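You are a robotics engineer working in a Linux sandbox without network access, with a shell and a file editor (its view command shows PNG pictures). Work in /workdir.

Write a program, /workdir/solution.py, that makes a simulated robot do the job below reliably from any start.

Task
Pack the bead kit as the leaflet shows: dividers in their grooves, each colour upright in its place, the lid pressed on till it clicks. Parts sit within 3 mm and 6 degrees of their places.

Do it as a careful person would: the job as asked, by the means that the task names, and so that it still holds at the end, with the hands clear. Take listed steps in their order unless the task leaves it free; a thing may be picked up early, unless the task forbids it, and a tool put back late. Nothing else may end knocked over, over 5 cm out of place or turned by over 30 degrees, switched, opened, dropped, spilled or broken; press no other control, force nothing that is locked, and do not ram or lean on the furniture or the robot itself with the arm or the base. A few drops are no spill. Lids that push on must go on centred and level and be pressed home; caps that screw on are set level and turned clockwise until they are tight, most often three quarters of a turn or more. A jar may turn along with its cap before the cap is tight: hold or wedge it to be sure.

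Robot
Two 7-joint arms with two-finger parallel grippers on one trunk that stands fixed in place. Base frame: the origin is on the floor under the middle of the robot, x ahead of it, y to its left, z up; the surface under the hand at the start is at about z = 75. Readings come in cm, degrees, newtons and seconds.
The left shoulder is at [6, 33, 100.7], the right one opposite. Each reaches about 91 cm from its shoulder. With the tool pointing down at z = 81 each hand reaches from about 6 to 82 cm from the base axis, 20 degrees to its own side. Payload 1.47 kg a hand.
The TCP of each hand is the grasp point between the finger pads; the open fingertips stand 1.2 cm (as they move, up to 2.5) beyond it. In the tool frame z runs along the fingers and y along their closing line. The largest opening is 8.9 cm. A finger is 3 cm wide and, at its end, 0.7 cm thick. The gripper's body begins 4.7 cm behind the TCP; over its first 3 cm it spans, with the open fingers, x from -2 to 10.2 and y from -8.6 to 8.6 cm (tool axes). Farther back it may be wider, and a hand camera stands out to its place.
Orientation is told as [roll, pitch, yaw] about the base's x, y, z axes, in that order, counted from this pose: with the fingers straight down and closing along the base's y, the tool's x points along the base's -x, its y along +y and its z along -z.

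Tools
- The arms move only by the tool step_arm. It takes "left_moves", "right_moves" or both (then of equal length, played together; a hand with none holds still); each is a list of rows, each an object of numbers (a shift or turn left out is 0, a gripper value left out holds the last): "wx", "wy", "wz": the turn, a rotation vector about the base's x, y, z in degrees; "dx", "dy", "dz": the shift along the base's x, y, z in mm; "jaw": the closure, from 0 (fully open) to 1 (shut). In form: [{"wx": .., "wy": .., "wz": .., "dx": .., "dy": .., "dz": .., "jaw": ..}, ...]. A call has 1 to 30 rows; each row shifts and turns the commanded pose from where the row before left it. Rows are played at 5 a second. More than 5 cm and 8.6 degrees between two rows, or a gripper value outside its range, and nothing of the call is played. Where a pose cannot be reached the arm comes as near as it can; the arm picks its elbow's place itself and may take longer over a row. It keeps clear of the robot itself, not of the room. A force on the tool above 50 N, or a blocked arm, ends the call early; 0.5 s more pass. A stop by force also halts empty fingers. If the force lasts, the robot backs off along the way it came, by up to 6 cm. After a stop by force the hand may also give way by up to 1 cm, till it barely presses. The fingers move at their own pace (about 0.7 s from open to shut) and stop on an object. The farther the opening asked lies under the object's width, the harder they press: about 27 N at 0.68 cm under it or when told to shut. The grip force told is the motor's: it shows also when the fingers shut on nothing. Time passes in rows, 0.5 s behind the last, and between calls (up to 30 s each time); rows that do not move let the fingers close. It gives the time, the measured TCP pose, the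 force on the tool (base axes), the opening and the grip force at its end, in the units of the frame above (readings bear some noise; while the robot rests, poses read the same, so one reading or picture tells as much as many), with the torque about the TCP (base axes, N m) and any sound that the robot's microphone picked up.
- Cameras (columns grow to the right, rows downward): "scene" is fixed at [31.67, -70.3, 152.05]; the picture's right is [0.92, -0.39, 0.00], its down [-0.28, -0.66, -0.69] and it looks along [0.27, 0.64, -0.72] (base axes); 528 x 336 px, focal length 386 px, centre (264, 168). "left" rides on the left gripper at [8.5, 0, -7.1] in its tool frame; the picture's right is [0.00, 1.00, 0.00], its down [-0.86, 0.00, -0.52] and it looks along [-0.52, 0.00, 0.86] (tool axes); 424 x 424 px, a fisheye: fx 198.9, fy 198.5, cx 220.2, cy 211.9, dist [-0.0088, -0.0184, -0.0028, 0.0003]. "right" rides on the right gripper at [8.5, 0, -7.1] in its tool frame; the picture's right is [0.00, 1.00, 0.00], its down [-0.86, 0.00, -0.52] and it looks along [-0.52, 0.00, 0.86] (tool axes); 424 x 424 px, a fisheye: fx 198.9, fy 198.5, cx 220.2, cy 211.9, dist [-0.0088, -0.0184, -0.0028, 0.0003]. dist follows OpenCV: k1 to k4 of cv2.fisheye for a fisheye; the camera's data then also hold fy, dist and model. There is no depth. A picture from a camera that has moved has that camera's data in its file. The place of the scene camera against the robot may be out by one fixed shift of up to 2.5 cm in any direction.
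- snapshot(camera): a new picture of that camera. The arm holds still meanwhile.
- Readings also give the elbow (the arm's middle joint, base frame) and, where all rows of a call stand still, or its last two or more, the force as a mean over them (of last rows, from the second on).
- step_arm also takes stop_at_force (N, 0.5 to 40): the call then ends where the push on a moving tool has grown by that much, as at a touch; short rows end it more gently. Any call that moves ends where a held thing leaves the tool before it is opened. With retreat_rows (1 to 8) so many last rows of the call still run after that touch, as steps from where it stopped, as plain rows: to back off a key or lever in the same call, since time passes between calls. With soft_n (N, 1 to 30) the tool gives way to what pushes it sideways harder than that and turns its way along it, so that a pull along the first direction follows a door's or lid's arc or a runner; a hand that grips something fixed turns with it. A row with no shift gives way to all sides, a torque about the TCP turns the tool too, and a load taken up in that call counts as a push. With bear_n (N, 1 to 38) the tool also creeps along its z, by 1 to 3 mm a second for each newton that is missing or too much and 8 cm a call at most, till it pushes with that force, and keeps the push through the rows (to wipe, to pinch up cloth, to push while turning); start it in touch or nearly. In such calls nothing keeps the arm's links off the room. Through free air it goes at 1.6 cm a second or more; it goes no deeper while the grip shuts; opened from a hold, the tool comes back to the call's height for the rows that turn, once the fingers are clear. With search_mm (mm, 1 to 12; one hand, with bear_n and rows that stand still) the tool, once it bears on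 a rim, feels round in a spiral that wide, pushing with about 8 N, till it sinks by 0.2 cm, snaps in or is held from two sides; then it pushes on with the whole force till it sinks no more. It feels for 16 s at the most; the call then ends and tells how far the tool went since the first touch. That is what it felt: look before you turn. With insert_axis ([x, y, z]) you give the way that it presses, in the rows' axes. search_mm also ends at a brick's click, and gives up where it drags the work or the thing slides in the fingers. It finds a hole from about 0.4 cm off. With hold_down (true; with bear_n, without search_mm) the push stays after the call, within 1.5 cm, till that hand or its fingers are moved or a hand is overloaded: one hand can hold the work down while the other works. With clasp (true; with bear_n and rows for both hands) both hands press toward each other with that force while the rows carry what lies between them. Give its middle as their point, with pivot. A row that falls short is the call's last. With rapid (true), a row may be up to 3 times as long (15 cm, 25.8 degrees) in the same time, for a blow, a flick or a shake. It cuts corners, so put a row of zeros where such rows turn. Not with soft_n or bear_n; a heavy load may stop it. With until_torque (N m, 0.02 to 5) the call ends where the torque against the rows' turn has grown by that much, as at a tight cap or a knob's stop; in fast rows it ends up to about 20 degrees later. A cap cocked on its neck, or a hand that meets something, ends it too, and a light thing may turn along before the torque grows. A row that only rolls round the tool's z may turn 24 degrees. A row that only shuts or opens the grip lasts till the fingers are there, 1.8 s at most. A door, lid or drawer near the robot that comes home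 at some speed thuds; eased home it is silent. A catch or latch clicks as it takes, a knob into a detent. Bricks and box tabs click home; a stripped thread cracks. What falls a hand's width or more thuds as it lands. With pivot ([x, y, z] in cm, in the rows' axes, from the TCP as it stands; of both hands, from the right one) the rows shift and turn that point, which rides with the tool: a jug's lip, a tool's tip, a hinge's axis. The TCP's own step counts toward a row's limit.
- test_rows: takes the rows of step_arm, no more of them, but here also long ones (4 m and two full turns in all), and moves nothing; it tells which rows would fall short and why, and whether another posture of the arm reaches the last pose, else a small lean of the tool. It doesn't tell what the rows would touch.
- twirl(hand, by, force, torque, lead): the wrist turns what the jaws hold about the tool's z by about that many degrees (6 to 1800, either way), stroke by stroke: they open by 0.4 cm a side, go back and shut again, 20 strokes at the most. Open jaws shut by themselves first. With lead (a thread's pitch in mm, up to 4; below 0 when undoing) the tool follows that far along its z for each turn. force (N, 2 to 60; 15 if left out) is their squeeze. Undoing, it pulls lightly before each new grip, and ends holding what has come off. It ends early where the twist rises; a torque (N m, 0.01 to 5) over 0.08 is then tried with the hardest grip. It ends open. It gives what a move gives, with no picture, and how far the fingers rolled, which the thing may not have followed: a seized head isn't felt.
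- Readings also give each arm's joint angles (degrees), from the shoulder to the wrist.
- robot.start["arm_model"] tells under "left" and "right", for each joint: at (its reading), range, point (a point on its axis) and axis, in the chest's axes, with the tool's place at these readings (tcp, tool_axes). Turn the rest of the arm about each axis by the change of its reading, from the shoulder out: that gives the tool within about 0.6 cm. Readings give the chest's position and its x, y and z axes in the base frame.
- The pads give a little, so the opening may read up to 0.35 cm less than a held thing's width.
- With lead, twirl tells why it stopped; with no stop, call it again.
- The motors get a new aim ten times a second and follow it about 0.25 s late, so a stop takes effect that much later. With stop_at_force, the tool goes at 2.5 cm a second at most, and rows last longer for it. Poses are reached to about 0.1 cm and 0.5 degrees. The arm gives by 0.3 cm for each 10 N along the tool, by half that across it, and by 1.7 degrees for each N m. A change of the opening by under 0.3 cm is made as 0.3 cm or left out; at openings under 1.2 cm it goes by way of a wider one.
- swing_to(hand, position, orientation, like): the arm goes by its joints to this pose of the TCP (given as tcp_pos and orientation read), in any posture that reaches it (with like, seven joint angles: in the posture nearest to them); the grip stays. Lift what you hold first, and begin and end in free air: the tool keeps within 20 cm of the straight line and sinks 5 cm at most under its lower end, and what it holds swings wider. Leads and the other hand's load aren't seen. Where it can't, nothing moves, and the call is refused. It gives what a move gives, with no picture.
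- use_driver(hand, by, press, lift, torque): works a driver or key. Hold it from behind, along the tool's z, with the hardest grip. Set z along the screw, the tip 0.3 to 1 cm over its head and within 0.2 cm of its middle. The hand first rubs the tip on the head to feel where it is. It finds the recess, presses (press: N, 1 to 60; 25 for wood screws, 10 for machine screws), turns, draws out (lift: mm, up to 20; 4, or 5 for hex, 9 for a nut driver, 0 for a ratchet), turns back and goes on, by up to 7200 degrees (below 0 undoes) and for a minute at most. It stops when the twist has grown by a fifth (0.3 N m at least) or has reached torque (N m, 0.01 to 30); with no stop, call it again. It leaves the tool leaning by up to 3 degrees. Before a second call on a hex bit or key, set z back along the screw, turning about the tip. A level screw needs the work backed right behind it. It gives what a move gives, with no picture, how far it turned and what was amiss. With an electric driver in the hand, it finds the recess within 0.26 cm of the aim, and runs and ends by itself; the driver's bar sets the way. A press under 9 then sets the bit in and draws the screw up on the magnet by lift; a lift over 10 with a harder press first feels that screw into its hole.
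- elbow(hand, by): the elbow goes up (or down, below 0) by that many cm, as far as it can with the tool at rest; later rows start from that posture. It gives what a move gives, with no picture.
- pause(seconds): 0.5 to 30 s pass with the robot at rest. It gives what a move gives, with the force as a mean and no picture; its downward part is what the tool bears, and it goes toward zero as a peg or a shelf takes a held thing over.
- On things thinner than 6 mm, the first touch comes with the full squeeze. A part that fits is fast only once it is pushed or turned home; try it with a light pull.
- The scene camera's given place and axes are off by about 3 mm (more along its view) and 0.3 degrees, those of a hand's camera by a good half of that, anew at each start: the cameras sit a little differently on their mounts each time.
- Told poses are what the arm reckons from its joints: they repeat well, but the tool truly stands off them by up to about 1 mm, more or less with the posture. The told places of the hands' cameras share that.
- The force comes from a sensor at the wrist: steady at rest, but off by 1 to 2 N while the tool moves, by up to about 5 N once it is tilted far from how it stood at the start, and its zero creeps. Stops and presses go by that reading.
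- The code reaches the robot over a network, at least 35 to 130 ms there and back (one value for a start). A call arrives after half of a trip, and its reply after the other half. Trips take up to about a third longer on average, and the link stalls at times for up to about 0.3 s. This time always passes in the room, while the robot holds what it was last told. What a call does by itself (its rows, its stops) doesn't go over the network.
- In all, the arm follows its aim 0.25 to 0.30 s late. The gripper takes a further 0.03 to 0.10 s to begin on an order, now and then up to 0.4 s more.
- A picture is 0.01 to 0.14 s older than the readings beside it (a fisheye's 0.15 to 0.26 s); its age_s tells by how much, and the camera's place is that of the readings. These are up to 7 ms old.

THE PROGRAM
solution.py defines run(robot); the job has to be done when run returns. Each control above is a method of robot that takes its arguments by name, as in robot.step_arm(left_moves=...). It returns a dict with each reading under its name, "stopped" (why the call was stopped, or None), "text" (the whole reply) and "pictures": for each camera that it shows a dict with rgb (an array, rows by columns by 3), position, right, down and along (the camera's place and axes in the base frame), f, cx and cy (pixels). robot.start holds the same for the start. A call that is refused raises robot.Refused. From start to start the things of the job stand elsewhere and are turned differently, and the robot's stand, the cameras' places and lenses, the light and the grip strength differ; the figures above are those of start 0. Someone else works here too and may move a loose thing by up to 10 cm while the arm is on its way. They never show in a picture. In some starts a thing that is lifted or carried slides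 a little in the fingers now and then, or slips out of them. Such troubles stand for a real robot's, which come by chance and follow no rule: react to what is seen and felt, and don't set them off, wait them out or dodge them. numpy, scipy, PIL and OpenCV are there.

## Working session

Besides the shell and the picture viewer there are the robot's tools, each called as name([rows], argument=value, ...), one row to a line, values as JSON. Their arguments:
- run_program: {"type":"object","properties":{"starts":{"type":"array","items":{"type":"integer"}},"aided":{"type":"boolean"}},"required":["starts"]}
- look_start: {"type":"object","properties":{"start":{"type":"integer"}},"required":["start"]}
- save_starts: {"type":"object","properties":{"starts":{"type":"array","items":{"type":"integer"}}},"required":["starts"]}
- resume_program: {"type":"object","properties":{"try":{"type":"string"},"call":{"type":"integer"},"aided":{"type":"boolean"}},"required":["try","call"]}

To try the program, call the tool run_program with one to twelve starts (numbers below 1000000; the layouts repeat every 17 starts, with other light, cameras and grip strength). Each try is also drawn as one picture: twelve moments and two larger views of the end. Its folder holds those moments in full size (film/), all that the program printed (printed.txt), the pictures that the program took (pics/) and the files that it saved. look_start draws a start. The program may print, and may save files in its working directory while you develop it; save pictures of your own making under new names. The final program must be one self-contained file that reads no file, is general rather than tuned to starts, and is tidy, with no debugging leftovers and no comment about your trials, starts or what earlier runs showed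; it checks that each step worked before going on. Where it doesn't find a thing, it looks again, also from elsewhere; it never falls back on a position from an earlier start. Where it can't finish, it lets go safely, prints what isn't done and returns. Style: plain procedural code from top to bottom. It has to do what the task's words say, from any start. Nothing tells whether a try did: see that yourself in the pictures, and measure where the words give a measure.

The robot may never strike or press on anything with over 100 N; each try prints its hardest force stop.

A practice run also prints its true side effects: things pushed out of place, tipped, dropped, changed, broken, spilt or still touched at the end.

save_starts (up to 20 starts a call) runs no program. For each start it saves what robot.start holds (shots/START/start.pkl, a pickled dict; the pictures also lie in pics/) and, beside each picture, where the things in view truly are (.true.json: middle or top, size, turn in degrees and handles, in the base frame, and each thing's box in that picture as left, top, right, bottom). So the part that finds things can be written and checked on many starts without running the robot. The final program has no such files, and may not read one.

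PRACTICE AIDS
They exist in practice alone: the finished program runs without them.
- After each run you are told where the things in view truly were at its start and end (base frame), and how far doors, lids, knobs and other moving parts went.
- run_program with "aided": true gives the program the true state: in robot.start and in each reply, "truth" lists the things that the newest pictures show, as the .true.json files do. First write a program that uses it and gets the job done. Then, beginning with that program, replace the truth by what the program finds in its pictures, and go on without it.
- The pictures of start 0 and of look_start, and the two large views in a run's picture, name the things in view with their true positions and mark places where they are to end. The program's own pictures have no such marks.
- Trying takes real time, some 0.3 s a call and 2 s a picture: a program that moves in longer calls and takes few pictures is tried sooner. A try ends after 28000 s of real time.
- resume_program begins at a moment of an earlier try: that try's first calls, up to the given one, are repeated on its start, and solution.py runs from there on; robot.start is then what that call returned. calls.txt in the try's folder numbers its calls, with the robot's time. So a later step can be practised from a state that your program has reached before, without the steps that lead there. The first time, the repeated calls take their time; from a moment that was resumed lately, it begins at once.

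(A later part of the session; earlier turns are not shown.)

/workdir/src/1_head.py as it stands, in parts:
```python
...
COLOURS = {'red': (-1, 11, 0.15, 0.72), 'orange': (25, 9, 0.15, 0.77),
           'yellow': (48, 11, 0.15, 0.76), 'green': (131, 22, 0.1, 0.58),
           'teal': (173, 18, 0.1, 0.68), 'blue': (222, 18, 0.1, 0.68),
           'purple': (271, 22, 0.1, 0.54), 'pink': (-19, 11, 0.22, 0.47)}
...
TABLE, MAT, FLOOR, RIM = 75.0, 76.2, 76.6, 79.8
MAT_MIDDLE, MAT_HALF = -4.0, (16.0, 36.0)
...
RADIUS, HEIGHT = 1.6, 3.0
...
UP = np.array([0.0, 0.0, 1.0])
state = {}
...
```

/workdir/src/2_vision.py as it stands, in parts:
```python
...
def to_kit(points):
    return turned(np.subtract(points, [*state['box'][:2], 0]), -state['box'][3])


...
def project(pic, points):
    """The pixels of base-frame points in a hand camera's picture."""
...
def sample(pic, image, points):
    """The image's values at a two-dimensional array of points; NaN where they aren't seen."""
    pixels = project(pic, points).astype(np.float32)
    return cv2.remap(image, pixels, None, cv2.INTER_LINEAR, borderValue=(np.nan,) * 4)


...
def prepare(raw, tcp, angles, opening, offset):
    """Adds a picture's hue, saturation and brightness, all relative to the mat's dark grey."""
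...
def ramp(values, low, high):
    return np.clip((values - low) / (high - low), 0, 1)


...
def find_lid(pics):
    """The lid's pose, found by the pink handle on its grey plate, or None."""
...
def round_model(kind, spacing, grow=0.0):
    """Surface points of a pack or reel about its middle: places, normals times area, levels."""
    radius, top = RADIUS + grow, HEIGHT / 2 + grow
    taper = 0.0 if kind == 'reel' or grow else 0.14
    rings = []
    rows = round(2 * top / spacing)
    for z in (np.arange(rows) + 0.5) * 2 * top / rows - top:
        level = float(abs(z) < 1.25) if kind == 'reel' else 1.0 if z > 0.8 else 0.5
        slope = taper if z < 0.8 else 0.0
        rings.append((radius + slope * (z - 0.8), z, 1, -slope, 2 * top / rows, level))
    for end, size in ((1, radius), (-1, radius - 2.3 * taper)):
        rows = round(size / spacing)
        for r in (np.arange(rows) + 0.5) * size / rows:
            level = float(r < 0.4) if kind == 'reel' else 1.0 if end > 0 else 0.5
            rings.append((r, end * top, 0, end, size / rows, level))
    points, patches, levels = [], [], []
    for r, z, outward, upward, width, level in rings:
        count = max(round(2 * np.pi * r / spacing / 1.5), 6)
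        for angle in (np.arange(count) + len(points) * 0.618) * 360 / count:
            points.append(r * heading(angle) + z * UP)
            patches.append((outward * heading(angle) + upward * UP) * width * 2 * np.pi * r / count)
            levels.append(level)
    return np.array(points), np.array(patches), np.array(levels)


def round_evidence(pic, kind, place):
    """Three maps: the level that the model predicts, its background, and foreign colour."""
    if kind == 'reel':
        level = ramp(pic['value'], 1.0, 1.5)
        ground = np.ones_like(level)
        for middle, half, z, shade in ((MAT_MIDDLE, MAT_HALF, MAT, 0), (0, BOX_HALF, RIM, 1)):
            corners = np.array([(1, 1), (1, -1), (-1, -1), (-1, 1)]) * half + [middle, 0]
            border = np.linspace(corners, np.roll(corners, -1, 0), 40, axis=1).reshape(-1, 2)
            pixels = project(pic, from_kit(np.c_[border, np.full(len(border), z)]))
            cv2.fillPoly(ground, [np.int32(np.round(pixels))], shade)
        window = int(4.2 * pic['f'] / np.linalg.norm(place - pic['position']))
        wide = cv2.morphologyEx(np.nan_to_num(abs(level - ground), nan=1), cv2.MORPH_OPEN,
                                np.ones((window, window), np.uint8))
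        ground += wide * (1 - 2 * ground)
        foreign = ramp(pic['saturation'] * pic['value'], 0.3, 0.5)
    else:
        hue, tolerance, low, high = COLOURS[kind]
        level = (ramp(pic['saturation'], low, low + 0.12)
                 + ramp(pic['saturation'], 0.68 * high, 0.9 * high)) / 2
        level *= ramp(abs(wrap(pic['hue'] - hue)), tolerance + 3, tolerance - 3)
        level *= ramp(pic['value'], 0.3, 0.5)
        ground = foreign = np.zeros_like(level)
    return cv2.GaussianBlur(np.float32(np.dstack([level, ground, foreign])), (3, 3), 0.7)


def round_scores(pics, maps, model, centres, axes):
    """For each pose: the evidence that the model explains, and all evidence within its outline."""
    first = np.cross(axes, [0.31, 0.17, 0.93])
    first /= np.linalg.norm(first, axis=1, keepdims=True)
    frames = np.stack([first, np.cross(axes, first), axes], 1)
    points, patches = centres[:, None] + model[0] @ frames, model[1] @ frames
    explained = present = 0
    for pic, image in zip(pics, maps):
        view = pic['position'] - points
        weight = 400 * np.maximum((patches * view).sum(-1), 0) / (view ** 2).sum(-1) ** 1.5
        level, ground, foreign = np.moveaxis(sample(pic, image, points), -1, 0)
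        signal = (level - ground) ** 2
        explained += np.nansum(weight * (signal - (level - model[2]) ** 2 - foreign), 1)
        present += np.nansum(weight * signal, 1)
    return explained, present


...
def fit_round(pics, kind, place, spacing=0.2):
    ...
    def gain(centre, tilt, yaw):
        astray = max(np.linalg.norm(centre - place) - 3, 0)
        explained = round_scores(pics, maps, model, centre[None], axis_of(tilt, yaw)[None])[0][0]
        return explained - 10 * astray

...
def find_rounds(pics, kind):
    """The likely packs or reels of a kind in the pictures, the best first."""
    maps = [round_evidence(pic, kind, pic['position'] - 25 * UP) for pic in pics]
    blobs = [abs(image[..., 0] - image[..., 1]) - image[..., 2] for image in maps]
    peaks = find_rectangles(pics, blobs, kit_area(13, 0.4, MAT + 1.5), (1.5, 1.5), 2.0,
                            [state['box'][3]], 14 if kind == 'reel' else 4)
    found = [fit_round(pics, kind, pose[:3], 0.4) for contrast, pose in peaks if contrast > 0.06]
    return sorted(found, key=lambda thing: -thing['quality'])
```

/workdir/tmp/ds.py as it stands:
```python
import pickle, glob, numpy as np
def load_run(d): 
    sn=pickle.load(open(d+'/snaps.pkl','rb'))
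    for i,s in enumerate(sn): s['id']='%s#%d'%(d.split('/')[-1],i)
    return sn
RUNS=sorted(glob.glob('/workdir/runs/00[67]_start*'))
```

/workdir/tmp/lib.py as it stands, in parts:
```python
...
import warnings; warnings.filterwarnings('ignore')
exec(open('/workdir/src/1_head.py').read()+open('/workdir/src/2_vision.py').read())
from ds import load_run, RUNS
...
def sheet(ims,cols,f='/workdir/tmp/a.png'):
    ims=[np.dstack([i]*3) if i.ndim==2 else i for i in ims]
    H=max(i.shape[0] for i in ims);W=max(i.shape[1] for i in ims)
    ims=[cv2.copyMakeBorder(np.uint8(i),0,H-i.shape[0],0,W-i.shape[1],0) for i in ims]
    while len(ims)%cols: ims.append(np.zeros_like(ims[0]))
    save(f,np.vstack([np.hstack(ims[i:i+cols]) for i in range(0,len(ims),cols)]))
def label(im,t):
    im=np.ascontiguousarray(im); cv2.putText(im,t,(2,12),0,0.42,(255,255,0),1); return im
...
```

run_program(starts=[3,4,5,7,8,11,13,14,15,16], aided=true)

```text
start 3: the program ran to its end; ended at 39 s after 29 calls; force stops 0; side effects: none; picture: runs/010_start3/film.png
truly, at the start (base frame, cm): long divider middle [68.5, -5.0, 77.2], turned -90.0 degrees; short divider middle [62.0, 13.5, 77.2], turned 0.0 degrees; short divider middle [62.0, 17.5, 77.2], turned 0.0 degrees; short divider middle [62.0, 21.5, 77.2], turned 0.0 degrees; short divider middle [62.0, 25.5, 77.2], turned 0.0 degrees; pony bead pack middle [66.8, -36.2, 77.7], turned 179.0 degrees; pony bead pack middle [47.3, 27.0, 77.7], turned 19.0 degrees; pony bead pack middle [68.6, -24.0, 77.7], turned 93.0 degrees; pony bead pack middle [45.2, 14.5, 77.7], turned -58.0 degrees; elastic cord reel middle [50.1, -36.6, 77.7], turned 146.0 degrees; elastic cord reel middle [66.4, 33.4, 76.5], turned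 -115.0 degrees; pony bead pack middle [54.4, 34.7, 76.6], turned 173.0 degrees; pony bead pack middle [62.5, -24.7, 77.7], turned 97.0 degrees; pony bead pack middle [43.0, -30.6, 77.7], turned 36.0 degrees; pony bead pack middle [75.0, -32.4, 76.5], turned -104.0 degrees; bead kit lid middle [45.8, -5.0, 78.0], turned -90.0 degrees
truly, at the end (base frame, cm): long divider middle [68.5, -5.0, 77.2], turned -90.0 degrees; short divider middle [62.0, 13.5, 77.2], turned 0.0 degrees; short divider middle [62.0, 17.5, 77.2], turned 0.0 degrees; short divider middle [62.0, 21.5, 77.2], turned 0.0 degrees; short divider middle [62.0, 25.5, 77.2], turned 0.0 degrees; pony bead pack middle [66.8, -36.2, 77.7], turned 179.0 degrees; pony bead pack middle [47.3, 27.0, 77.7], turned 19.0 degrees; pony bead pack middle [68.6, -24.0, 77.7], turned 93.0 degrees; pony bead pack middle [45.2, 14.5, 77.7], turned -58.0 degrees; elastic cord reel middle [50.1, -36.6, 77.7], turned 146.0 degrees; elastic cord reel middle [66.4, 33.4, 76.5], turned -115.0 degrees; pony bead pack middle [54.4, 34.7, 76.6], turned 173.0 degrees; pony bead pack middle [62.5, -24.7, 77.7], turned 97.0 degrees; pony bead pack middle [43.0, -30.6, 77.7], turned 36.0 degrees; pony bead pack middle [75.0, -32.4, 76.5], turned -104.0 degrees; bead kit lid middle [45.8, -5.0, 78.0], turned -90.0 degrees
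elbow 42.3 time 38 pics 12

start 4: the program ran to its end; ended at 43 s after 30 calls; force stops 0; side effects: none; picture: runs/010_start4/film.png
truly, at the start (base frame, cm): long divider middle [58.5, -10.0, 77.2], turned -90.0 degrees; short divider middle [52.0, 8.5, 77.2], turned 0.0 degrees; short divider middle [52.0, 12.5, 77.2], turned 0.0 degrees; short divider middle [52.0, 16.5, 77.2], turned 0.0 degrees; short divider middle [52.0, 20.5, 77.2], turned 0.0 degrees; pony bead pack middle [32.6, -35.7, 77.7], turned -39.0 degrees; pony bead pack middle [47.0, 28.2, 76.5], turned -28.0 degrees; pony bead pack middle [56.3, -27.0, 77.7], turned -80.0 degrees; pony bead pack middle [43.1, 8.8, 77.7], turned 150.0 degrees; elastic cord reel middle [37.5, -41.8, 77.7], turned 15.0 degrees; elastic cord reel middle [64.8, 22.8, 76.6], turned 92.0 degrees; pony bead pack middle [36.0, 13.5, 77.7], turned 28.0 degrees; pony bead pack middle [48.0, -29.2, 77.7], turned -32.0 degrees; pony bead pack middle [40.1, -50.1, 76.6], turned -4.0 degrees; pony bead pack middle [64.1, -39.2, 76.5], turned 45.0 degrees; bead kit lid middle [35.8, -10.0, 78.0], turned -90.0 degrees
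truly, at the end (base frame, cm): long divider middle [58.5, -10.0, 77.2], turned -90.0 degrees; short divider middle [52.0, 8.5, 77.2], turned 0.0 degrees; short divider middle [52.0, 12.5, 77.2], turned 0.0 degrees; short divider middle [52.0, 16.5, 77.2], turned 0.0 degrees; short divider middle [52.0, 20.5, 77.2], turned 0.0 degrees; pony bead pack middle [32.6, -35.7, 77.7], turned -39.0 degrees; pony bead pack middle [47.0, 28.2, 76.5], turned -28.0 degrees; pony bead pack middle [56.3, -27.0, 77.7], turned -80.0 degrees; pony bead pack middle [43.1, 8.8, 77.7], turned 150.0 degrees; elastic cord reel middle [37.5, -41.8, 77.7], turned 15.0 degrees; elastic cord reel middle [64.8, 22.8, 76.6], turned 92.0 degrees; pony bead pack middle [36.0, 13.5, 77.7], turned 28.0 degrees; pony bead pack middle [48.0, -29.2, 77.7], turned -32.0 degrees; pony bead pack middle [40.1, -50.1, 76.6], turned -4.0 degrees; pony bead pack middle [64.1, -39.2, 76.5], turned 45.0 degrees; bead kit lid middle [35.8, -10.0, 78.0], turned -90.0 degrees
elbow 45.1 time 43 pics 12

start 5: the program ran to its end; ended at 39 s after 29 calls; force stops 0; side effects: none; picture: runs/010_start5/film.png
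truly, at the start (base frame, cm): long divider middle [68.5, 10.0, 77.2], turned -90.0 degrees; short divider middle [62.0, 28.5, 77.2], turned 0.0 degrees; short divider middle [62.0, 32.5, 77.2], turned 0.0 degrees; short divider middle [62.0, 36.5, 77.2], turned 0.0 degrees; short divider middle [62.0, 40.5, 77.2], turned 0.0 degrees; pony bead pack middle [39.8, -9.3, 77.7], turned 61.0 degrees; pony bead pack middle [40.8, 26.4, 77.7], turned -139.0 degrees; pony bead pack middle [59.3, -6.4, 77.7], turned 155.0 degrees; pony bead pack middle [70.6, 43.2, 77.7], turned 104.0 degrees; elastic cord reel middle [73.2, -20.9, 77.0], turned 116.0 degrees; elastic cord reel middle [43.1, 32.8, 77.7], turned -32.0 degrees; pony bead pack middle [51.0, 48.0, 76.5], turned 117.0 degrees; pony bead pack middle [46.5, -7.2, 77.7], turned 134.0 degrees; pony bead pack middle [46.7, -22.4, 77.7], turned 165.0 degrees; pony bead pack middle [69.1, -14.4, 77.7], turned 38.0 degrees; bead kit lid middle [45.8, 10.0, 78.0], turned -90.0 degrees
truly, at the end (base frame, cm): long divider middle [68.5, 10.0, 77.2], turned -90.0 degrees; short divider middle [62.0, 28.5, 77.2], turned 0.0 degrees; short divider middle [62.0, 32.5, 77.2], turned 0.0 degrees; short divider middle [62.0, 36.5, 77.2], turned 0.0 degrees; short divider middle [62.0, 40.5, 77.2], turned 0.0 degrees; pony bead pack middle [39.8, -9.3, 77.7], turned 61.0 degrees; pony bead pack middle [40.8, 26.4, 77.7], turned -139.0 degrees; pony bead pack middle [59.3, -6.4, 77.7], turned 155.0 degrees; pony bead pack middle [70.6, 43.2, 77.7], turned 104.0 degrees; elastic cord reel middle [73.2, -20.9, 77.0], turned 116.0 degrees; elastic cord reel middle [43.1, 32.8, 77.7], turned -32.0 degrees; pony bead pack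 middle [51.0, 48.0, 76.5], turned 117.0 degrees; pony bead pack middle [46.5, -7.2, 77.7], turned 134.0 degrees; pony bead pack middle [46.7, -22.4, 77.7], turned 165.0 degrees; pony bead pack middle [69.1, -14.4, 77.7], turned 38.0 degrees; bead kit lid middle [45.8, 10.0, 78.0], turned -90.0 degrees
elbow 45.2 time 39 pics 12

start 7: the program ran to its end; ended at 36 s after 29 calls; force stops 0; side effects: none; picture: runs/010_start7/film.png
truly, at the start (base frame, cm): long divider middle [63.5, 0.0, 77.2], turned -90.0 degrees; short divider middle [57.0, 18.5, 77.2], turned 0.0 degrees; short divider middle [57.0, 22.5, 77.2], turned 0.0 degrees; short divider middle [57.0, 26.5, 77.2], turned 0.0 degrees; short divider middle [57.0, 30.5, 77.2], turned 0.0 degrees; pony bead pack middle [47.3, -32.6, 77.7], turned 147.0 degrees; pony bead pack middle [39.4, 16.4, 77.7], turned 16.0 degrees; pony bead pack middle [59.4, -19.9, 77.7], turned 149.0 degrees; pony bead pack middle [36.4, 21.7, 77.7], turned -161.0 degrees; elastic cord reel middle [41.0, -27.3, 77.7], turned 66.0 degrees; elastic cord reel middle [37.5, 33.1, 77.7], turned -111.0 degrees; pony bead pack middle [70.1, 30.3, 76.6], turned -95.0 degrees; pony bead pack middle [50.7, -16.4, 77.7], turned -52.0 degrees; pony bead pack middle [61.8, -33.5, 77.7], turned -154.0 degrees; pony bead pack middle [66.3, -15.5, 77.7], turned -105.0 degrees; bead kit lid middle [40.8, 0.0, 78.0], turned -90.0 degrees
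truly, at the end (base frame, cm): long divider middle [63.5, 0.0, 77.2], turned -90.0 degrees; short divider middle [57.0, 18.5, 77.2], turned 0.0 degrees; short divider middle [57.0, 22.5, 77.2], turned 0.0 degrees; short divider middle [57.0, 26.5, 77.2], turned 0.0 degrees; short divider middle [57.0, 30.5, 77.2], turned 0.0 degrees; pony bead pack middle [47.3, -32.6, 77.7], turned 147.0 degrees; pony bead pack middle [39.4, 16.4, 77.7], turned 16.0 degrees; pony bead pack middle [59.4, -19.9, 77.7], turned 149.0 degrees; pony bead pack middle [36.4, 21.7, 77.7], turned -161.0 degrees; elastic cord reel middle [41.0, -27.3, 77.7], turned 66.0 degrees; elastic cord reel middle [37.5, 33.1, 77.7], turned -111.0 degrees; pony bead pack middle [70.1, 30.3, 76.6], turned -95.0 degrees; pony bead pack middle [50.7, -16.4, 77.7], turned -52.0 degrees; pony bead pack middle [61.8, -33.5, 77.7], turned -154.0 degrees; pony bead pack middle [66.3, -15.5, 77.7], turned -105.0 degrees; bead kit lid middle [40.2, -2.9, 78.0], turned -90.0 degrees
elbow 38.5 time 36 pics 12

start 8: the program ran to its end; ended at 38 s after 29 calls; force stops 0; side effects: none; picture: runs/010_start8/film.png
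truly, at the start (base frame, cm): long divider middle [68.5, 5.0, 77.2], turned -90.0 degrees; short divider middle [62.0, 23.5, 77.2], turned 0.0 degrees; short divider middle [62.0, 27.5, 77.2], turned 0.0 degrees; short divider middle [62.0, 31.5, 77.2], turned 0.0 degrees; short divider middle [62.0, 35.5, 77.2], turned 0.0 degrees; pony bead pack middle [67.4, -30.0, 77.7], turned -136.0 degrees; pony bead pack middle [58.0, 44.8, 76.6], turned 2.0 degrees; pony bead pack middle [63.8, -15.4, 77.7], turned 169.0 degrees; pony bead pack middle [49.7, 44.7, 76.6], turned 177.0 degrees; elastic cord reel middle [48.0, -19.2, 77.7], turned -93.0 degrees; elastic cord reel middle [45.9, 29.4, 77.7], turned -56.0 degrees; pony bead pack middle [35.9, 20.7, 76.6], turned 95.0 degrees; pony bead pack middle [56.5, -14.1, 77.7], turned 171.0 degrees; pony bead pack middle [59.0, -22.3, 77.7], turned -74.0 degrees; pony bead pack middle [67.3, -22.0, 77.7], turned 96.0 degrees; bead kit lid middle [45.8, 5.0, 78.0], turned -90.0 degrees
truly, at the end (base frame, cm): long divider middle [68.5, 5.0, 77.2], turned -90.0 degrees; short divider middle [62.0, 23.5, 77.2], turned 0.0 degrees; short divider middle [62.0, 27.5, 77.2], turned 0.0 degrees; short divider middle [62.0, 31.5, 77.2], turned 0.0 degrees; short divider middle [62.0, 35.5, 77.2], turned 0.0 degrees; pony bead pack middle [67.4, -30.0, 77.7], turned -136.0 degrees; pony bead pack middle [58.0, 44.8, 76.6], turned 2.0 degrees; pony bead pack middle [63.8, -15.4, 77.7], turned 169.0 degrees; pony bead pack middle [49.7, 44.7, 76.6], turned 177.0 degrees; elastic cord reel middle [48.0, -19.2, 77.7], turned -93.0 degrees; elastic cord reel middle [45.9, 29.4, 77.7], turned -56.0 degrees; pony bead pack middle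 [35.9, 20.7, 76.6], turned 95.0 degrees; pony bead pack middle [56.5, -14.1, 77.7], turned 171.0 degrees; pony bead pack middle [59.0, -22.3, 77.7], turned -74.0 degrees; pony bead pack middle [67.3, -22.0, 77.7], turned 96.0 degrees; bead kit lid middle [45.8, 5.0, 78.0], turned -90.0 degrees
elbow 36.9 time 37 pics 12

start 11: the program ran to its end; ended at 46 s after 30 calls; force stops 0; side effects: none; picture: runs/010_start11/film.png
truly, at the start (base frame, cm): long divider middle [73.5, 10.0, 77.2], turned -90.0 degrees; short divider middle [67.0, 28.5, 77.2], turned 0.0 degrees; short divider middle [67.0, 32.5, 77.2], turned 0.0 degrees; short divider middle [67.0, 36.5, 77.2], turned 0.0 degrees; short divider middle [67.0, 40.5, 77.2], turned 0.0 degrees; pony bead pack middle [75.7, -21.5, 77.7], turned 9.0 degrees; pony bead pack middle [62.2, 45.9, 77.7], turned -127.0 degrees; pony bead pack middle [50.3, -8.7, 77.7], turned 17.0 degrees; pony bead pack middle [45.7, 28.2, 77.7], turned -128.0 degrees; elastic cord reel middle [59.1, -23.5, 77.7], turned 123.0 degrees; elastic cord reel middle [57.0, 40.1, 77.7], turned 163.0 degrees; pony bead pack middle [75.8, 43.1, 77.7], turned 68.0 degrees; pony bead pack middle [62.2, -8.4, 77.7], turned 28.0 degrees; pony bead pack middle [48.4, -19.0, 77.7], turned 174.0 degrees; pony bead pack middle [75.2, -11.2, 77.7], turned 90.0 degrees; bead kit lid middle [47.4, 9.9, 78.0], turned -88.0 degrees
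truly, at the end (base frame, cm): long divider middle [73.5, 10.0, 77.2], turned -90.0 degrees; short divider middle [67.0, 28.5, 77.2], turned 0.0 degrees; short divider middle [67.0, 32.5, 77.2], turned 0.0 degrees; short divider middle [67.0, 36.5, 77.2], turned 0.0 degrees; short divider middle [67.0, 40.5, 77.2], turned 0.0 degrees; pony bead pack middle [75.7, -21.5, 77.7], turned 9.0 degrees; pony bead pack middle [62.2, 45.9, 77.7], turned -127.0 degrees; pony bead pack middle [50.3, -8.7, 77.7], turned 17.0 degrees; pony bead pack middle [45.7, 28.2, 77.7], turned -128.0 degrees; elastic cord reel middle [59.1, -23.5, 77.7], turned 123.0 degrees; elastic cord reel middle [57.0, 40.1, 77.7], turned 163.0 degrees; pony bead pack middle [75.8, 43.1, 77.7], turned 68.0 degrees; pony bead pack middle [62.2, -8.4, 77.7], turned 28.0 degrees; pony bead pack middle [48.4, -19.0, 77.7], turned 174.0 degrees; pony bead pack middle [75.2, -11.2, 77.7], turned 90.0 degrees; bead kit lid middle [47.4, 9.9, 78.0], turned -88.0 degrees
elbow 24.8 time 46 pics 12

start 13: the program ran to its end; ended at 36 s after 29 calls; force stops 0; side effects: none; picture: runs/010_start13/film.png
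truly, at the start (base frame, cm): long divider middle [63.5, 0.0, 77.2], turned -90.0 degrees; short divider middle [57.0, 18.5, 77.2], turned 0.0 degrees; short divider middle [57.0, 22.5, 77.2], turned 0.0 degrees; short divider middle [57.0, 26.5, 77.2], turned 0.0 degrees; short divider middle [57.0, 30.5, 77.2], turned 0.0 degrees; pony bead pack middle [61.2, -34.6, 77.7], turned -8.0 degrees; pony bead pack middle [41.0, 30.9, 77.7], turned -107.0 degrees; pony bead pack middle [62.5, -18.8, 77.7], turned 13.0 degrees; pony bead pack middle [39.3, 18.9, 77.7], turned 75.0 degrees; elastic cord reel middle [46.0, -35.5, 77.7], turned -33.0 degrees; elastic cord reel middle [49.3, 34.5, 77.7], turned 162.0 degrees; pony bead pack middle [64.0, 34.4, 77.7], turned 152.0 degrees; pony bead pack middle [51.0, -17.2, 77.7], turned 51.0 degrees; pony bead pack middle [70.0, -29.8, 76.6], turned 92.0 degrees; pony bead pack middle [59.7, -28.7, 77.7], turned -75.0 degrees; bead kit lid middle [40.8, 0.0, 78.0], turned -90.0 degrees
truly, at the end (base frame, cm): long divider middle [63.5, 0.0, 77.2], turned -90.0 degrees; short divider middle [57.0, 18.5, 77.2], turned 0.0 degrees; short divider middle [57.0, 22.5, 77.2], turned 0.0 degrees; short divider middle [57.0, 26.5, 77.2], turned 0.0 degrees; short divider middle [57.0, 30.5, 77.2], turned 0.0 degrees; pony bead pack middle [61.2, -34.6, 77.7], turned -8.0 degrees; pony bead pack middle [41.0, 30.9, 77.7], turned -107.0 degrees; pony bead pack middle [62.5, -18.8, 77.7], turned 13.0 degrees; pony bead pack middle [39.3, 18.9, 77.7], turned 75.0 degrees; elastic cord reel middle [46.0, -35.5, 77.7], turned -33.0 degrees; elastic cord reel middle [49.3, 34.5, 77.7], turned 162.0 degrees; pony bead pack middle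 [64.0, 34.4, 77.7], turned 152.0 degrees; pony bead pack middle [51.0, -17.2, 77.7], turned 51.0 degrees; pony bead pack middle [70.0, -29.8, 76.6], turned 92.0 degrees; pony bead pack middle [59.7, -28.7, 77.7], turned -75.0 degrees; bead kit lid middle [40.8, 0.0, 78.0], turned -90.0 degrees
elbow 37.9 time 36 pics 12

start 14: the program ran to its end; ended at 38 s after 29 calls; force stops 0; side effects: none; picture: runs/010_start14/film.png
truly, at the start (base frame, cm): long divider middle [63.5, -5.0, 77.2], turned -90.0 degrees; short divider middle [57.0, 13.5, 77.2], turned 0.0 degrees; short divider middle [57.0, 17.5, 77.2], turned 0.0 degrees; short divider middle [57.0, 21.5, 77.2], turned 0.0 degrees; short divider middle [57.0, 25.5, 77.2], turned 0.0 degrees; pony bead pack middle [49.6, -36.3, 77.7], turned 159.0 degrees; pony bead pack middle [31.2, 26.1, 76.6], turned 92.0 degrees; pony bead pack middle [54.3, -21.8, 77.7], turned -164.0 degrees; pony bead pack middle [40.2, 14.3, 77.7], turned 18.0 degrees; elastic cord reel middle [59.5, -38.0, 77.7], turned -87.0 degrees; elastic cord reel middle [48.2, 32.7, 77.0], turned -58.0 degrees; pony bead pack middle [42.4, 23.4, 77.7], turned 173.0 degrees; pony bead pack middle [43.8, -21.4, 77.7], turned -146.0 degrees; pony bead pack middle [42.0, -31.6, 77.7], turned -127.0 degrees; pony bead pack middle [62.5, -32.5, 77.7], turned 88.0 degrees; bead kit lid middle [40.8, -5.0, 78.0], turned -90.0 degrees
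truly, at the end (base frame, cm): long divider middle [63.5, -5.0, 77.2], turned -90.0 degrees; short divider middle [57.0, 13.5, 77.2], turned 0.0 degrees; short divider middle [57.0, 17.5, 77.2], turned 0.0 degrees; short divider middle [57.0, 21.5, 77.2], turned 0.0 degrees; short divider middle [57.0, 25.5, 77.2], turned 0.0 degrees; pony bead pack middle [49.6, -36.3, 77.7], turned 159.0 degrees; pony bead pack middle [31.2, 26.1, 76.6], turned 92.0 degrees; pony bead pack middle [54.3, -21.8, 77.7], turned -164.0 degrees; pony bead pack middle [40.2, 14.3, 77.7], turned 18.0 degrees; elastic cord reel middle [59.5, -38.0, 77.7], turned -87.0 degrees; elastic cord reel middle [48.2, 32.7, 77.0], turned -58.0 degrees; pony bead pack middle [42.4, 23.4, 77.7], turned 173.0 degrees; pony bead pack middle [43.8, -21.4, 77.7], turned -146.0 degrees; pony bead pack middle [42.0, -31.6, 77.7], turned -127.0 degrees; pony bead pack middle [62.5, -32.5, 77.7], turned 88.0 degrees; bead kit lid middle [40.8, -5.0, 78.0], turned -90.0 degrees
elbow 42.6 time 38 pics 12

start 15: the program ran to its end; ended at 36 s after 29 calls; force stops 0; side effects: none; picture: runs/010_start15/film.png
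truly, at the start (base frame, cm): long divider middle [68.5, 0.0, 77.2], turned -90.0 degrees; short divider middle [62.0, 18.5, 77.2], turned 0.0 degrees; short divider middle [62.0, 22.5, 77.2], turned 0.0 degrees; short divider middle [62.0, 26.5, 77.2], turned 0.0 degrees; short divider middle [62.0, 30.5, 77.2], turned 0.0 degrees; pony bead pack middle [43.5, -24.7, 77.7], turned 130.0 degrees; pony bead pack middle [37.8, 26.3, 77.0], turned 66.0 degrees; pony bead pack middle [62.7, -15.9, 77.7], turned -172.0 degrees; pony bead pack middle [58.6, 37.7, 76.5], turned 79.0 degrees; elastic cord reel middle [59.9, -23.5, 77.7], turned -72.0 degrees; elastic cord reel middle [37.8, 17.3, 77.0], turned -140.0 degrees; pony bead pack middle [48.8, 19.5, 77.7], turned 38.0 degrees; pony bead pack middle [42.8, -19.0, 77.7], turned 17.0 degrees; pony bead pack middle [54.6, -34.3, 77.7], turned 45.0 degrees; pony bead pack middle [74.0, -26.2, 76.5], turned 106.0 degrees; bead kit lid middle [45.8, 0.0, 78.0], turned -90.0 degrees
truly, at the end (base frame, cm): long divider middle [68.5, 0.0, 77.2], turned -90.0 degrees; short divider middle [62.0, 18.5, 77.2], turned 0.0 degrees; short divider middle [62.0, 22.5, 77.2], turned 0.0 degrees; short divider middle [62.0, 26.5, 77.2], turned 0.0 degrees; short divider middle [62.0, 30.5, 77.2], turned 0.0 degrees; pony bead pack middle [43.5, -24.7, 77.7], turned 130.0 degrees; pony bead pack middle [37.8, 26.3, 77.0], turned 66.0 degrees; pony bead pack middle [62.7, -15.9, 77.7], turned -172.0 degrees; pony bead pack middle [58.6, 37.7, 76.5], turned 79.0 degrees; elastic cord reel middle [59.9, -23.5, 77.7], turned -72.0 degrees; elastic cord reel middle [37.8, 17.3, 77.0], turned -140.0 degrees; pony bead pack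 middle [48.8, 19.5, 77.7], turned 38.0 degrees; pony bead pack middle [42.8, -19.0, 77.7], turned 17.0 degrees; pony bead pack middle [54.6, -34.3, 77.7], turned 45.0 degrees; pony bead pack middle [74.0, -26.2, 76.5], turned 106.0 degrees; bead kit lid middle [45.8, 0.0, 78.0], turned -90.0 degrees
elbow 39.6 time 36 pics 12

start 16: the program ran to its end; ended at 37 s after 29 calls; force stops 0; side effects: none; picture: runs/010_start16/film.png
truly, at the start (base frame, cm): long divider middle [63.5, 0.0, 77.2], turned -90.0 degrees; short divider middle [57.0, 18.5, 77.2], turned 0.0 degrees; short divider middle [57.0, 22.5, 77.2], turned 0.0 degrees; short divider middle [57.0, 26.5, 77.2], turned 0.0 degrees; short divider middle [57.0, 30.5, 77.2], turned 0.0 degrees; pony bead pack middle [60.5, -35.5, 77.7], turned 127.0 degrees; pony bead pack middle [42.1, 34.7, 77.7], turned 60.0 degrees; pony bead pack middle [46.4, -19.3, 77.7], turned -177.0 degrees; pony bead pack middle [38.8, 23.7, 77.7], turned -68.0 degrees; elastic cord reel middle [44.5, -35.6, 77.7], turned 79.0 degrees; elastic cord reel middle [35.9, 18.1, 77.7], turned 93.0 degrees; pony bead pack middle [36.5, 29.8, 77.7], turned 81.0 degrees; pony bead pack middle [37.2, -19.8, 77.7], turned -51.0 degrees; pony bead pack middle [45.4, -28.8, 77.7], turned -137.0 degrees; pony bead pack middle [70.2, -24.7, 76.6], turned 83.0 degrees; bead kit lid middle [40.8, 0.0, 78.0], turned -90.0 degrees
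truly, at the end (base frame, cm): long divider middle [63.5, 0.0, 77.2], turned -90.0 degrees; short divider middle [57.0, 18.5, 77.2], turned 0.0 degrees; short divider middle [57.0, 22.5, 77.2], turned 0.0 degrees; short divider middle [57.0, 26.5, 77.2], turned 0.0 degrees; short divider middle [57.0, 30.5, 77.2], turned 0.0 degrees; pony bead pack middle [60.5, -35.5, 77.7], turned 127.0 degrees; pony bead pack middle [42.1, 34.7, 77.7], turned 60.0 degrees; pony bead pack middle [46.4, -19.3, 77.7], turned -177.0 degrees; pony bead pack middle [38.8, 23.7, 77.7], turned -68.0 degrees; elastic cord reel middle [44.5, -35.6, 77.7], turned 79.0 degrees; elastic cord reel middle [35.9, 18.1, 77.7], turned 93.0 degrees; pony bead pack middle [36.5, 29.8, 77.7], turned 81.0 degrees; pony bead pack middle [37.2, -19.8, 77.7], turned -51.0 degrees; pony bead pack middle [45.4, -28.8, 77.7], turned -137.0 degrees; pony bead pack middle [70.2, -24.7, 76.6], turned 83.0 degrees; bead kit lid middle [40.8, 0.0, 78.0], turned -90.0 degrees
elbow 38.0 time 37 pics 12
```

```bash
cd /workdir; cd tmp && cat >> lib.py <<'E'
import glob
def load3(d):
    """new-style dataset: returns snaps, list of true rounds (start)"""
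    sn=load_run(d); state['box']=[s for s in sn if s['tag']=='survey'][-1]['box'].copy()
    return sn
def Q(s): 
    return prepare(s['pic'],np.array(s['pos']),s['ori'],s['op'],s['off'])
def true_rounds(sn):
    T={}
    for s in sn:
        for t in s['truth']:
            if 'pack' in t['name'] or 'reel' in t['name']: T[tuple(t['centre'])]=t
    return list(T.values())
SURVEYS=sorted(glob.glob('/workdir/runs/010_*'))+['/workdir/runs/009_start2']
E
cat > t16.py <<'E'
from lib import *
np.set_printoptions(suppress=True,linewidth=200,precision=2)
ims=[]
for d in SURVEYS:
    sn=load3(d); S=[s for s in sn[:12] if s['tag']=='survey']; pics=[Q(s) for s in S]
    for t in true_rounds(S):
        if 'reel' not in t['name']: continue
        c=np.array(t['centre']); row=[]
        for pic in sorted(pics,key=lambda p:np.linalg.norm(p['position']-c))[:4]:
            px=project(pic,c); k=pic['f']/np.linalg.norm(pic['position']-c)
            v=np.nan_to_num(pic['value'])
            im=cv2.getRectSubPix(np.float32(v),(int(7*k),int(7*k)),tuple(map(float,px)))
            row.append(cv2.resize(np.clip(im*100,0,255),(80,80),interpolation=cv2.INTER_CUBIC))
        ims.append(label(np.dstack([np.uint8(np.clip(np.hstack(row),0,255))]*3),d[-7:]+' t%d'%t['tilt']))
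sheet(ims,4)
E
python t16.py
```

```text
(no output)
```

View /workdir/tmp/a.png

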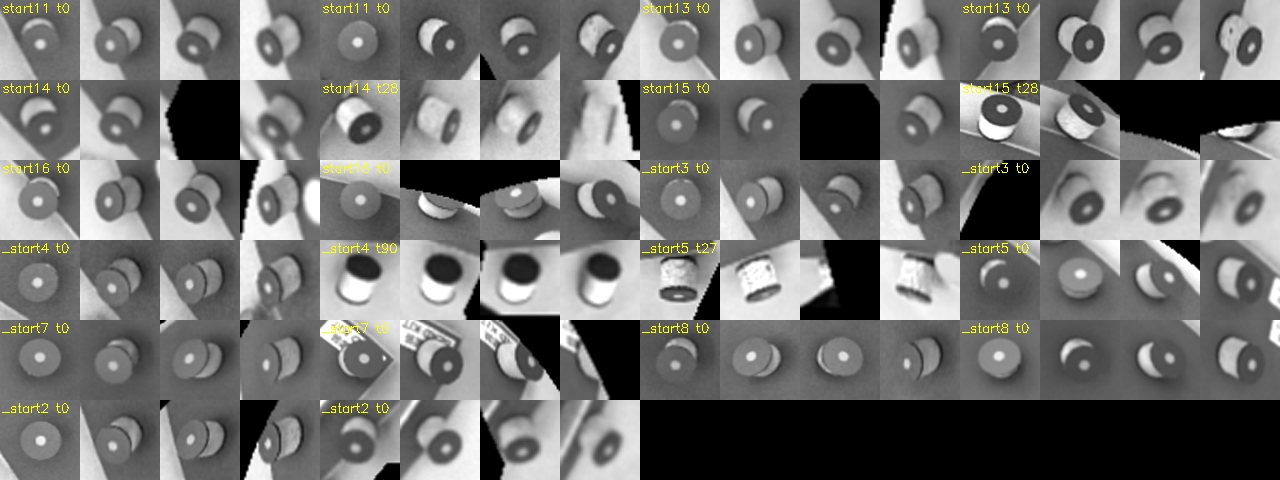

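```bash
cd /workdir/tmp && cat > t17.py <<'E'
from lib import *
import time
from multiprocessing import Pool
np.set_printoptions(suppress=True,linewidth=200,precision=2)
cv2.setNumThreads(1)
def one(d):
    sn=load3(d); S=[s for s in sn[:12] if s['tag']=='survey']; pics=[Q(s) for s in S]
    state['lid']=find_lid(pics)
    T=true_rounds(S); t0=time.time(); out=d[-7:]
    for kind in (['reel'] if sys.argv[1]=='reel' else [k for k in COLOURS]):
        F=find_rounds(pics,kind); seen=[]
        for r in F[:5 if kind=='reel' else 2]:
            if any(np.linalg.norm(r['centre']-c)<2.4 for c in seen): continue
            seen.append(r['centre'])
            t=min(T,key=lambda t:np.linalg.norm(r['centre']-t['centre'])); e=np.linalg.norm(r['centre']-t['centre'])
            ok=e<1.5 and (('reel' in t['name'])==(kind=='reel'))
            if kind!='reel' and ((ok and r['quality']>.6 and e<.5 and abs(r['tilt']-t['tilt'])<5) or (not ok and r['quality']<.3)): continue
            out+=' |%s q%.2f '%('' if kind=='reel' else kind[:3],r['quality'])+('h%.2f '%r['hub'] if 'hub' in r else '')+('OK e%.1f %d/%d'%(e,r['tilt'],t['tilt']) if ok else 'x%s t%d'%(to_kit(r['centre']).round().astype(int)[:2].tolist(),r['tilt']))
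    return out+'   %.0fs'%(time.time()-t0)
if __name__=='__main__':
    with Pool(2) as p:
        for o in p.imap(one,SURVEYS): print(o)
E
python t17.py reel; python t17.py pack
```

```text
start11 | q0.62 OK e0.1 0/0 | q0.58 OK e0.1 0/0 | q0.43 x[-17, 31] t90 | q0.14 x[4, -50] t28   8s
start13 | q0.85 OK e0.1 0/0 | q0.60 OK e0.0 0/0 | q0.41 x[-17, 31] t90 | q0.05 x[10, -10] t58   8s
start14 | q0.54 OK e0.1 0/0 | q0.37 x[-17, 34] t90 | q0.32 x[-17, 31] t90 | q0.28 x[-20, -35] t90 | q0.00 x[5, -49] t28   8s
start15 | q0.72 OK e0.2 28/28 | q0.70 OK e0.1 0/0 | q0.47 x[-17, 31] t90 | q0.03 x[10, 10] t58   8s
start16 | q0.44 OK e0.2 0/0 | q0.26 x[-19, 16] t90 | q0.21 x[-16, 33] t90 | q0.12 x[15, -24] t28 | q-0.16 x[11, 10] t58   8s
_start3 | q0.51 OK e0.2 0/0 | q0.43 x[-17, 30] t90 | q-0.05 x[5, -50] t28 | q-0.05 x[10, 10] t58   8s
_start4 | q0.64 OK e0.3 90/90 | q0.43 x[-17, 34] t90 | q0.27 OK e0.1 0/0 | q0.23 x[-19, -32] t90 | q0.19 x[-19, -13] t90   8s
_start5 | q0.33 x[-17, 33] t90 | q0.32 OK e0.1 0/0 | q0.16 x[-19, 13] t90 | q0.13 x[5, -50] t28   8s
_start7 | q0.41 x[-17, 31] t90 | q0.17 OK e0.2 0/0 | q0.08 x[7, 20] t28 | q0.00 x[5, -50] t28 | q-0.10 x[11, -3] t58   8s
_start8 | q0.49 OK e0.1 0/0 | q0.39 x[-17, 31] t90 | q0.33 OK e0.2 0/0 | q0.06 x[5, -50] t28   8s
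_start2 | q0.66 OK e0.2 0/0 | q0.37 x[-17, 33] t90 | q0.32 OK e0.1 0/0 | q0.17 x[7, 32] t28 | q0.03 x[5, -50] t28   8s
start11 |pin q0.32 x[10, -42] t90   10s
start13 |blu q0.58 OK e0.2 90/90 |pin q0.39 x[10, -42] t90   10s
start14 |pin q0.38 x[11, -41] t90   11s
start15 |pin q0.35 x[10, -42] t90   11s
start16 |tea q0.56 OK e0.4 90/90 |pin q0.37 x[11, -43] t90   9s
_start3 |pin q0.57 OK e0.2 90/90 |pin q0.34 x[10, -42] t90   10s
_start4 |pin q0.39 x[10, -42] t90   11s
_start5 |pin q0.35 x[10, -42] t90   11s
_start7 |pin q0.52 OK e0.4 58/90 |pin q0.37 x[11, -43] t90   10s
_start8 |pin q0.38 x[11, -43] t90   10s
_start2 |pin q0.36 x[10, -42] t90   10s
```

```bash
cd /workdir && python - <<'E'
p='src/2_vision.py'; s=open(p).read()
s=s.replace("level = float(r < 0.4) if kind == 'reel'","level = float(r < 0.4 and end > 0) if kind == 'reel'")
s=s.replace('''def round_evidence(pic, kind, place):
    """Three maps: the level that the model predicts, its background, and foreign colour."""
    if kind == 'reel':
        level = ramp(pic['value'], 1.0, 1.5)
''','''def hub_dots(pic, density):
    """Small bright spots on dark grey, such as a reel's hub, at so many pixels to the cm."""
    value = cv2.GaussianBlur(np.nan_to_num(pic['value'], nan=3), (3, 3), 0.7)
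    size = 2 * int(0.6 * density) + 3
    slant = np.eye(2 * int(0.35 * size) + 1, dtype=np.uint8)
    lines = (np.ones((1, size), np.uint8), np.ones((size, 1), np.uint8), slant, slant[::-1].copy())
    around = np.max([cv2.morphologyEx(value, cv2.MORPH_OPEN, line) for line in lines], 0)
    grey = ramp(cv2.blur(pic['saturation'], (size, size)), 0.25, 0.15)
    return ramp(value - around, 0.12, 0.45) * ramp(around, 1.9, 1.6) * np.nan_to_num(grey)


def round_evidence(pic, kind, place):
    """Four maps: the level that the model predicts, its background, foreign colour, and hubs."""
    if kind == 'reel':
        density = pic['f'] / np.linalg.norm(place - pic['position'])
        hubs = hub_dots(pic, density)
        level = ramp(pic['value'], 1.1, 1.55)
''')
s=s.replace("""        window = int(4.2 * pic['f'] / np.linalg.norm(place - pic['position']))
""","""        window = int(4.2 * density)
""")
s=s.replace("ground = foreign = np.zeros_like(level)","ground = foreign = hubs = np.zeros_like(level)")
s=s.replace("np.dstack([level, ground, foreign])","np.dstack([level, ground, foreign, hubs])")
s=s.replace("""        level, ground, foreign = np.moveaxis(sample(pic, image, points), -1, 0)
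        signal = (level - ground) ** 2
        explained += np.nansum(weight * (signal - (level - model[2]) ** 2 - foreign), 1)
""","""        level, ground, foreign, hubs = np.moveaxis(sample(pic, image, points), -1, 0)
        signal = (level - ground) ** 2
        bonus = 10 * hubs * model[2] * (model[1][:, 2] > 0)
        explained += np.nansum(weight * (signal - (level - model[2]) ** 2 - foreign + bonus), 1)
""")
s=s.replace("""        astray = max(np.linalg.norm(centre - place) - 3, 0)
""","""        on_mat = (abs(to_kit(centre)[:2] - [MAT_MIDDLE, 0]) < np.subtract(MAT_HALF, 0.5)).all()
        sunk = max((MAT if on_mat else TABLE) + HEIGHT / 2 - 0.2 - centre[2], 0)
        astray = max(np.linalg.norm(centre - place) - 3, 0) + sunk
""")
s=s.replace("blobs = [abs(image[..., 0] - image[..., 1]) - image[..., 2] for image in maps]","blobs = [abs(image[..., 0] - image[..., 1]) - image[..., 2] + 8 * image[..., 3] for image in maps]")
open(p,'w').write(s)
p='tmp/t17.py'; s=open(p).read()
s=s.replace("        for r in F[:5","        if kind!='reel' and (not F or F[0]['quality']<.45): out+=' MISSING '+kind\n        for r in F[:5")
open(p,'w').write(s)
E
cd tmp; python t17.py reel
```

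```text
start11 | q0.65 OK e0.1 0/0 | q0.38 x[-17, 31] t90 | q0.09 x[4, -49] t28 | q-0.15 x[11, -5] t58   9s
start13 | q0.85 OK e0.1 0/0 | q0.71 OK e0.0 0/0 | q0.33 x[-17, 30] t90 | q-0.00 x[7, 20] t28   9s
start14 | q0.66 OK e0.2 28/28 | q0.52 OK e0.1 0/0 | q0.35 x[-17, 31] t90 | q0.17 x[-20, -34] t90   9s
start15 | q0.64 OK e0.3 28/28 | q0.39 x[-17, 31] t90 | q-0.08 x[10, -5] t58 | q-0.09 x[10, 5] t58   9s
start16 | q0.55 OK e0.2 0/0 | q0.28 OK e0.7 28/0 | q0.21 x[-16, 33] t90 | q0.08 x[13, -24] t58 | q-0.07 x[4, -49] t28   9s
_start3 | q0.54 OK e0.1 0/0 | q0.37 x[-18, 30] t90 | q-0.12 x[4, -49] t28 | q-0.20 x[10, 10] t58   9s
_start4 | q0.75 OK e0.2 90/90 | q0.34 x[-26, 10] t28 | q0.33 x[-17, 32] t90 | q0.32 x[-24, -6] t28 | q0.24 x[-19, -32] t90   9s
_start5 | q0.37 x[-17, 30] t90 | q0.33 OK e0.1 0/0 | q0.17 x[-19, 13] t90 | q0.07 x[4, -49] t28   9s
_start7 | q0.39 x[-17, 30] t90 | q0.04 OK e0.2 0/0 | q0.02 x[7, 20] t28 | q-0.00 x[4, -49] t28 | q-0.22 x[11, -3] t58   9s
_start8 | q0.51 OK e0.1 0/0 | q0.39 x[-17, 31] t90 | q-0.02 x[4, -49] t28 | q-0.13 x[-8, 37] t58   9s
_start2 | q0.68 OK e0.1 0/0 | q0.38 x[-17, 32] t90 | q0.08 x[7, 32] t28 | q0.06 x[7, 20] t28 | q-0.07 x[4, -49] t28   9s
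```

```bash
cd /workdir/tmp && cat > t18.py <<'E'
from lib import *
d=[d for d in SURVEYS if d.endswith('start'+sys.argv[1])][0]
sn=load3(d); S=[s for s in sn[:12] if s['tag']=='survey']; pics=[Q(s) for s in S]
ims=[]
for i in map(int,sys.argv[2:]):
    pic=pics[i]; m=np.nan_to_num(round_evidence(pic,'reel',pic['position']-25*UP))
    ims+=[pic['rgb'],np.dstack([m[...,3]*255,abs(m[...,0]-m[...,1])*160,m[...,2]*120])]
sheet(ims,4)
E
python t18.py 7 0 2 6 7
```

```text
(no output)
```

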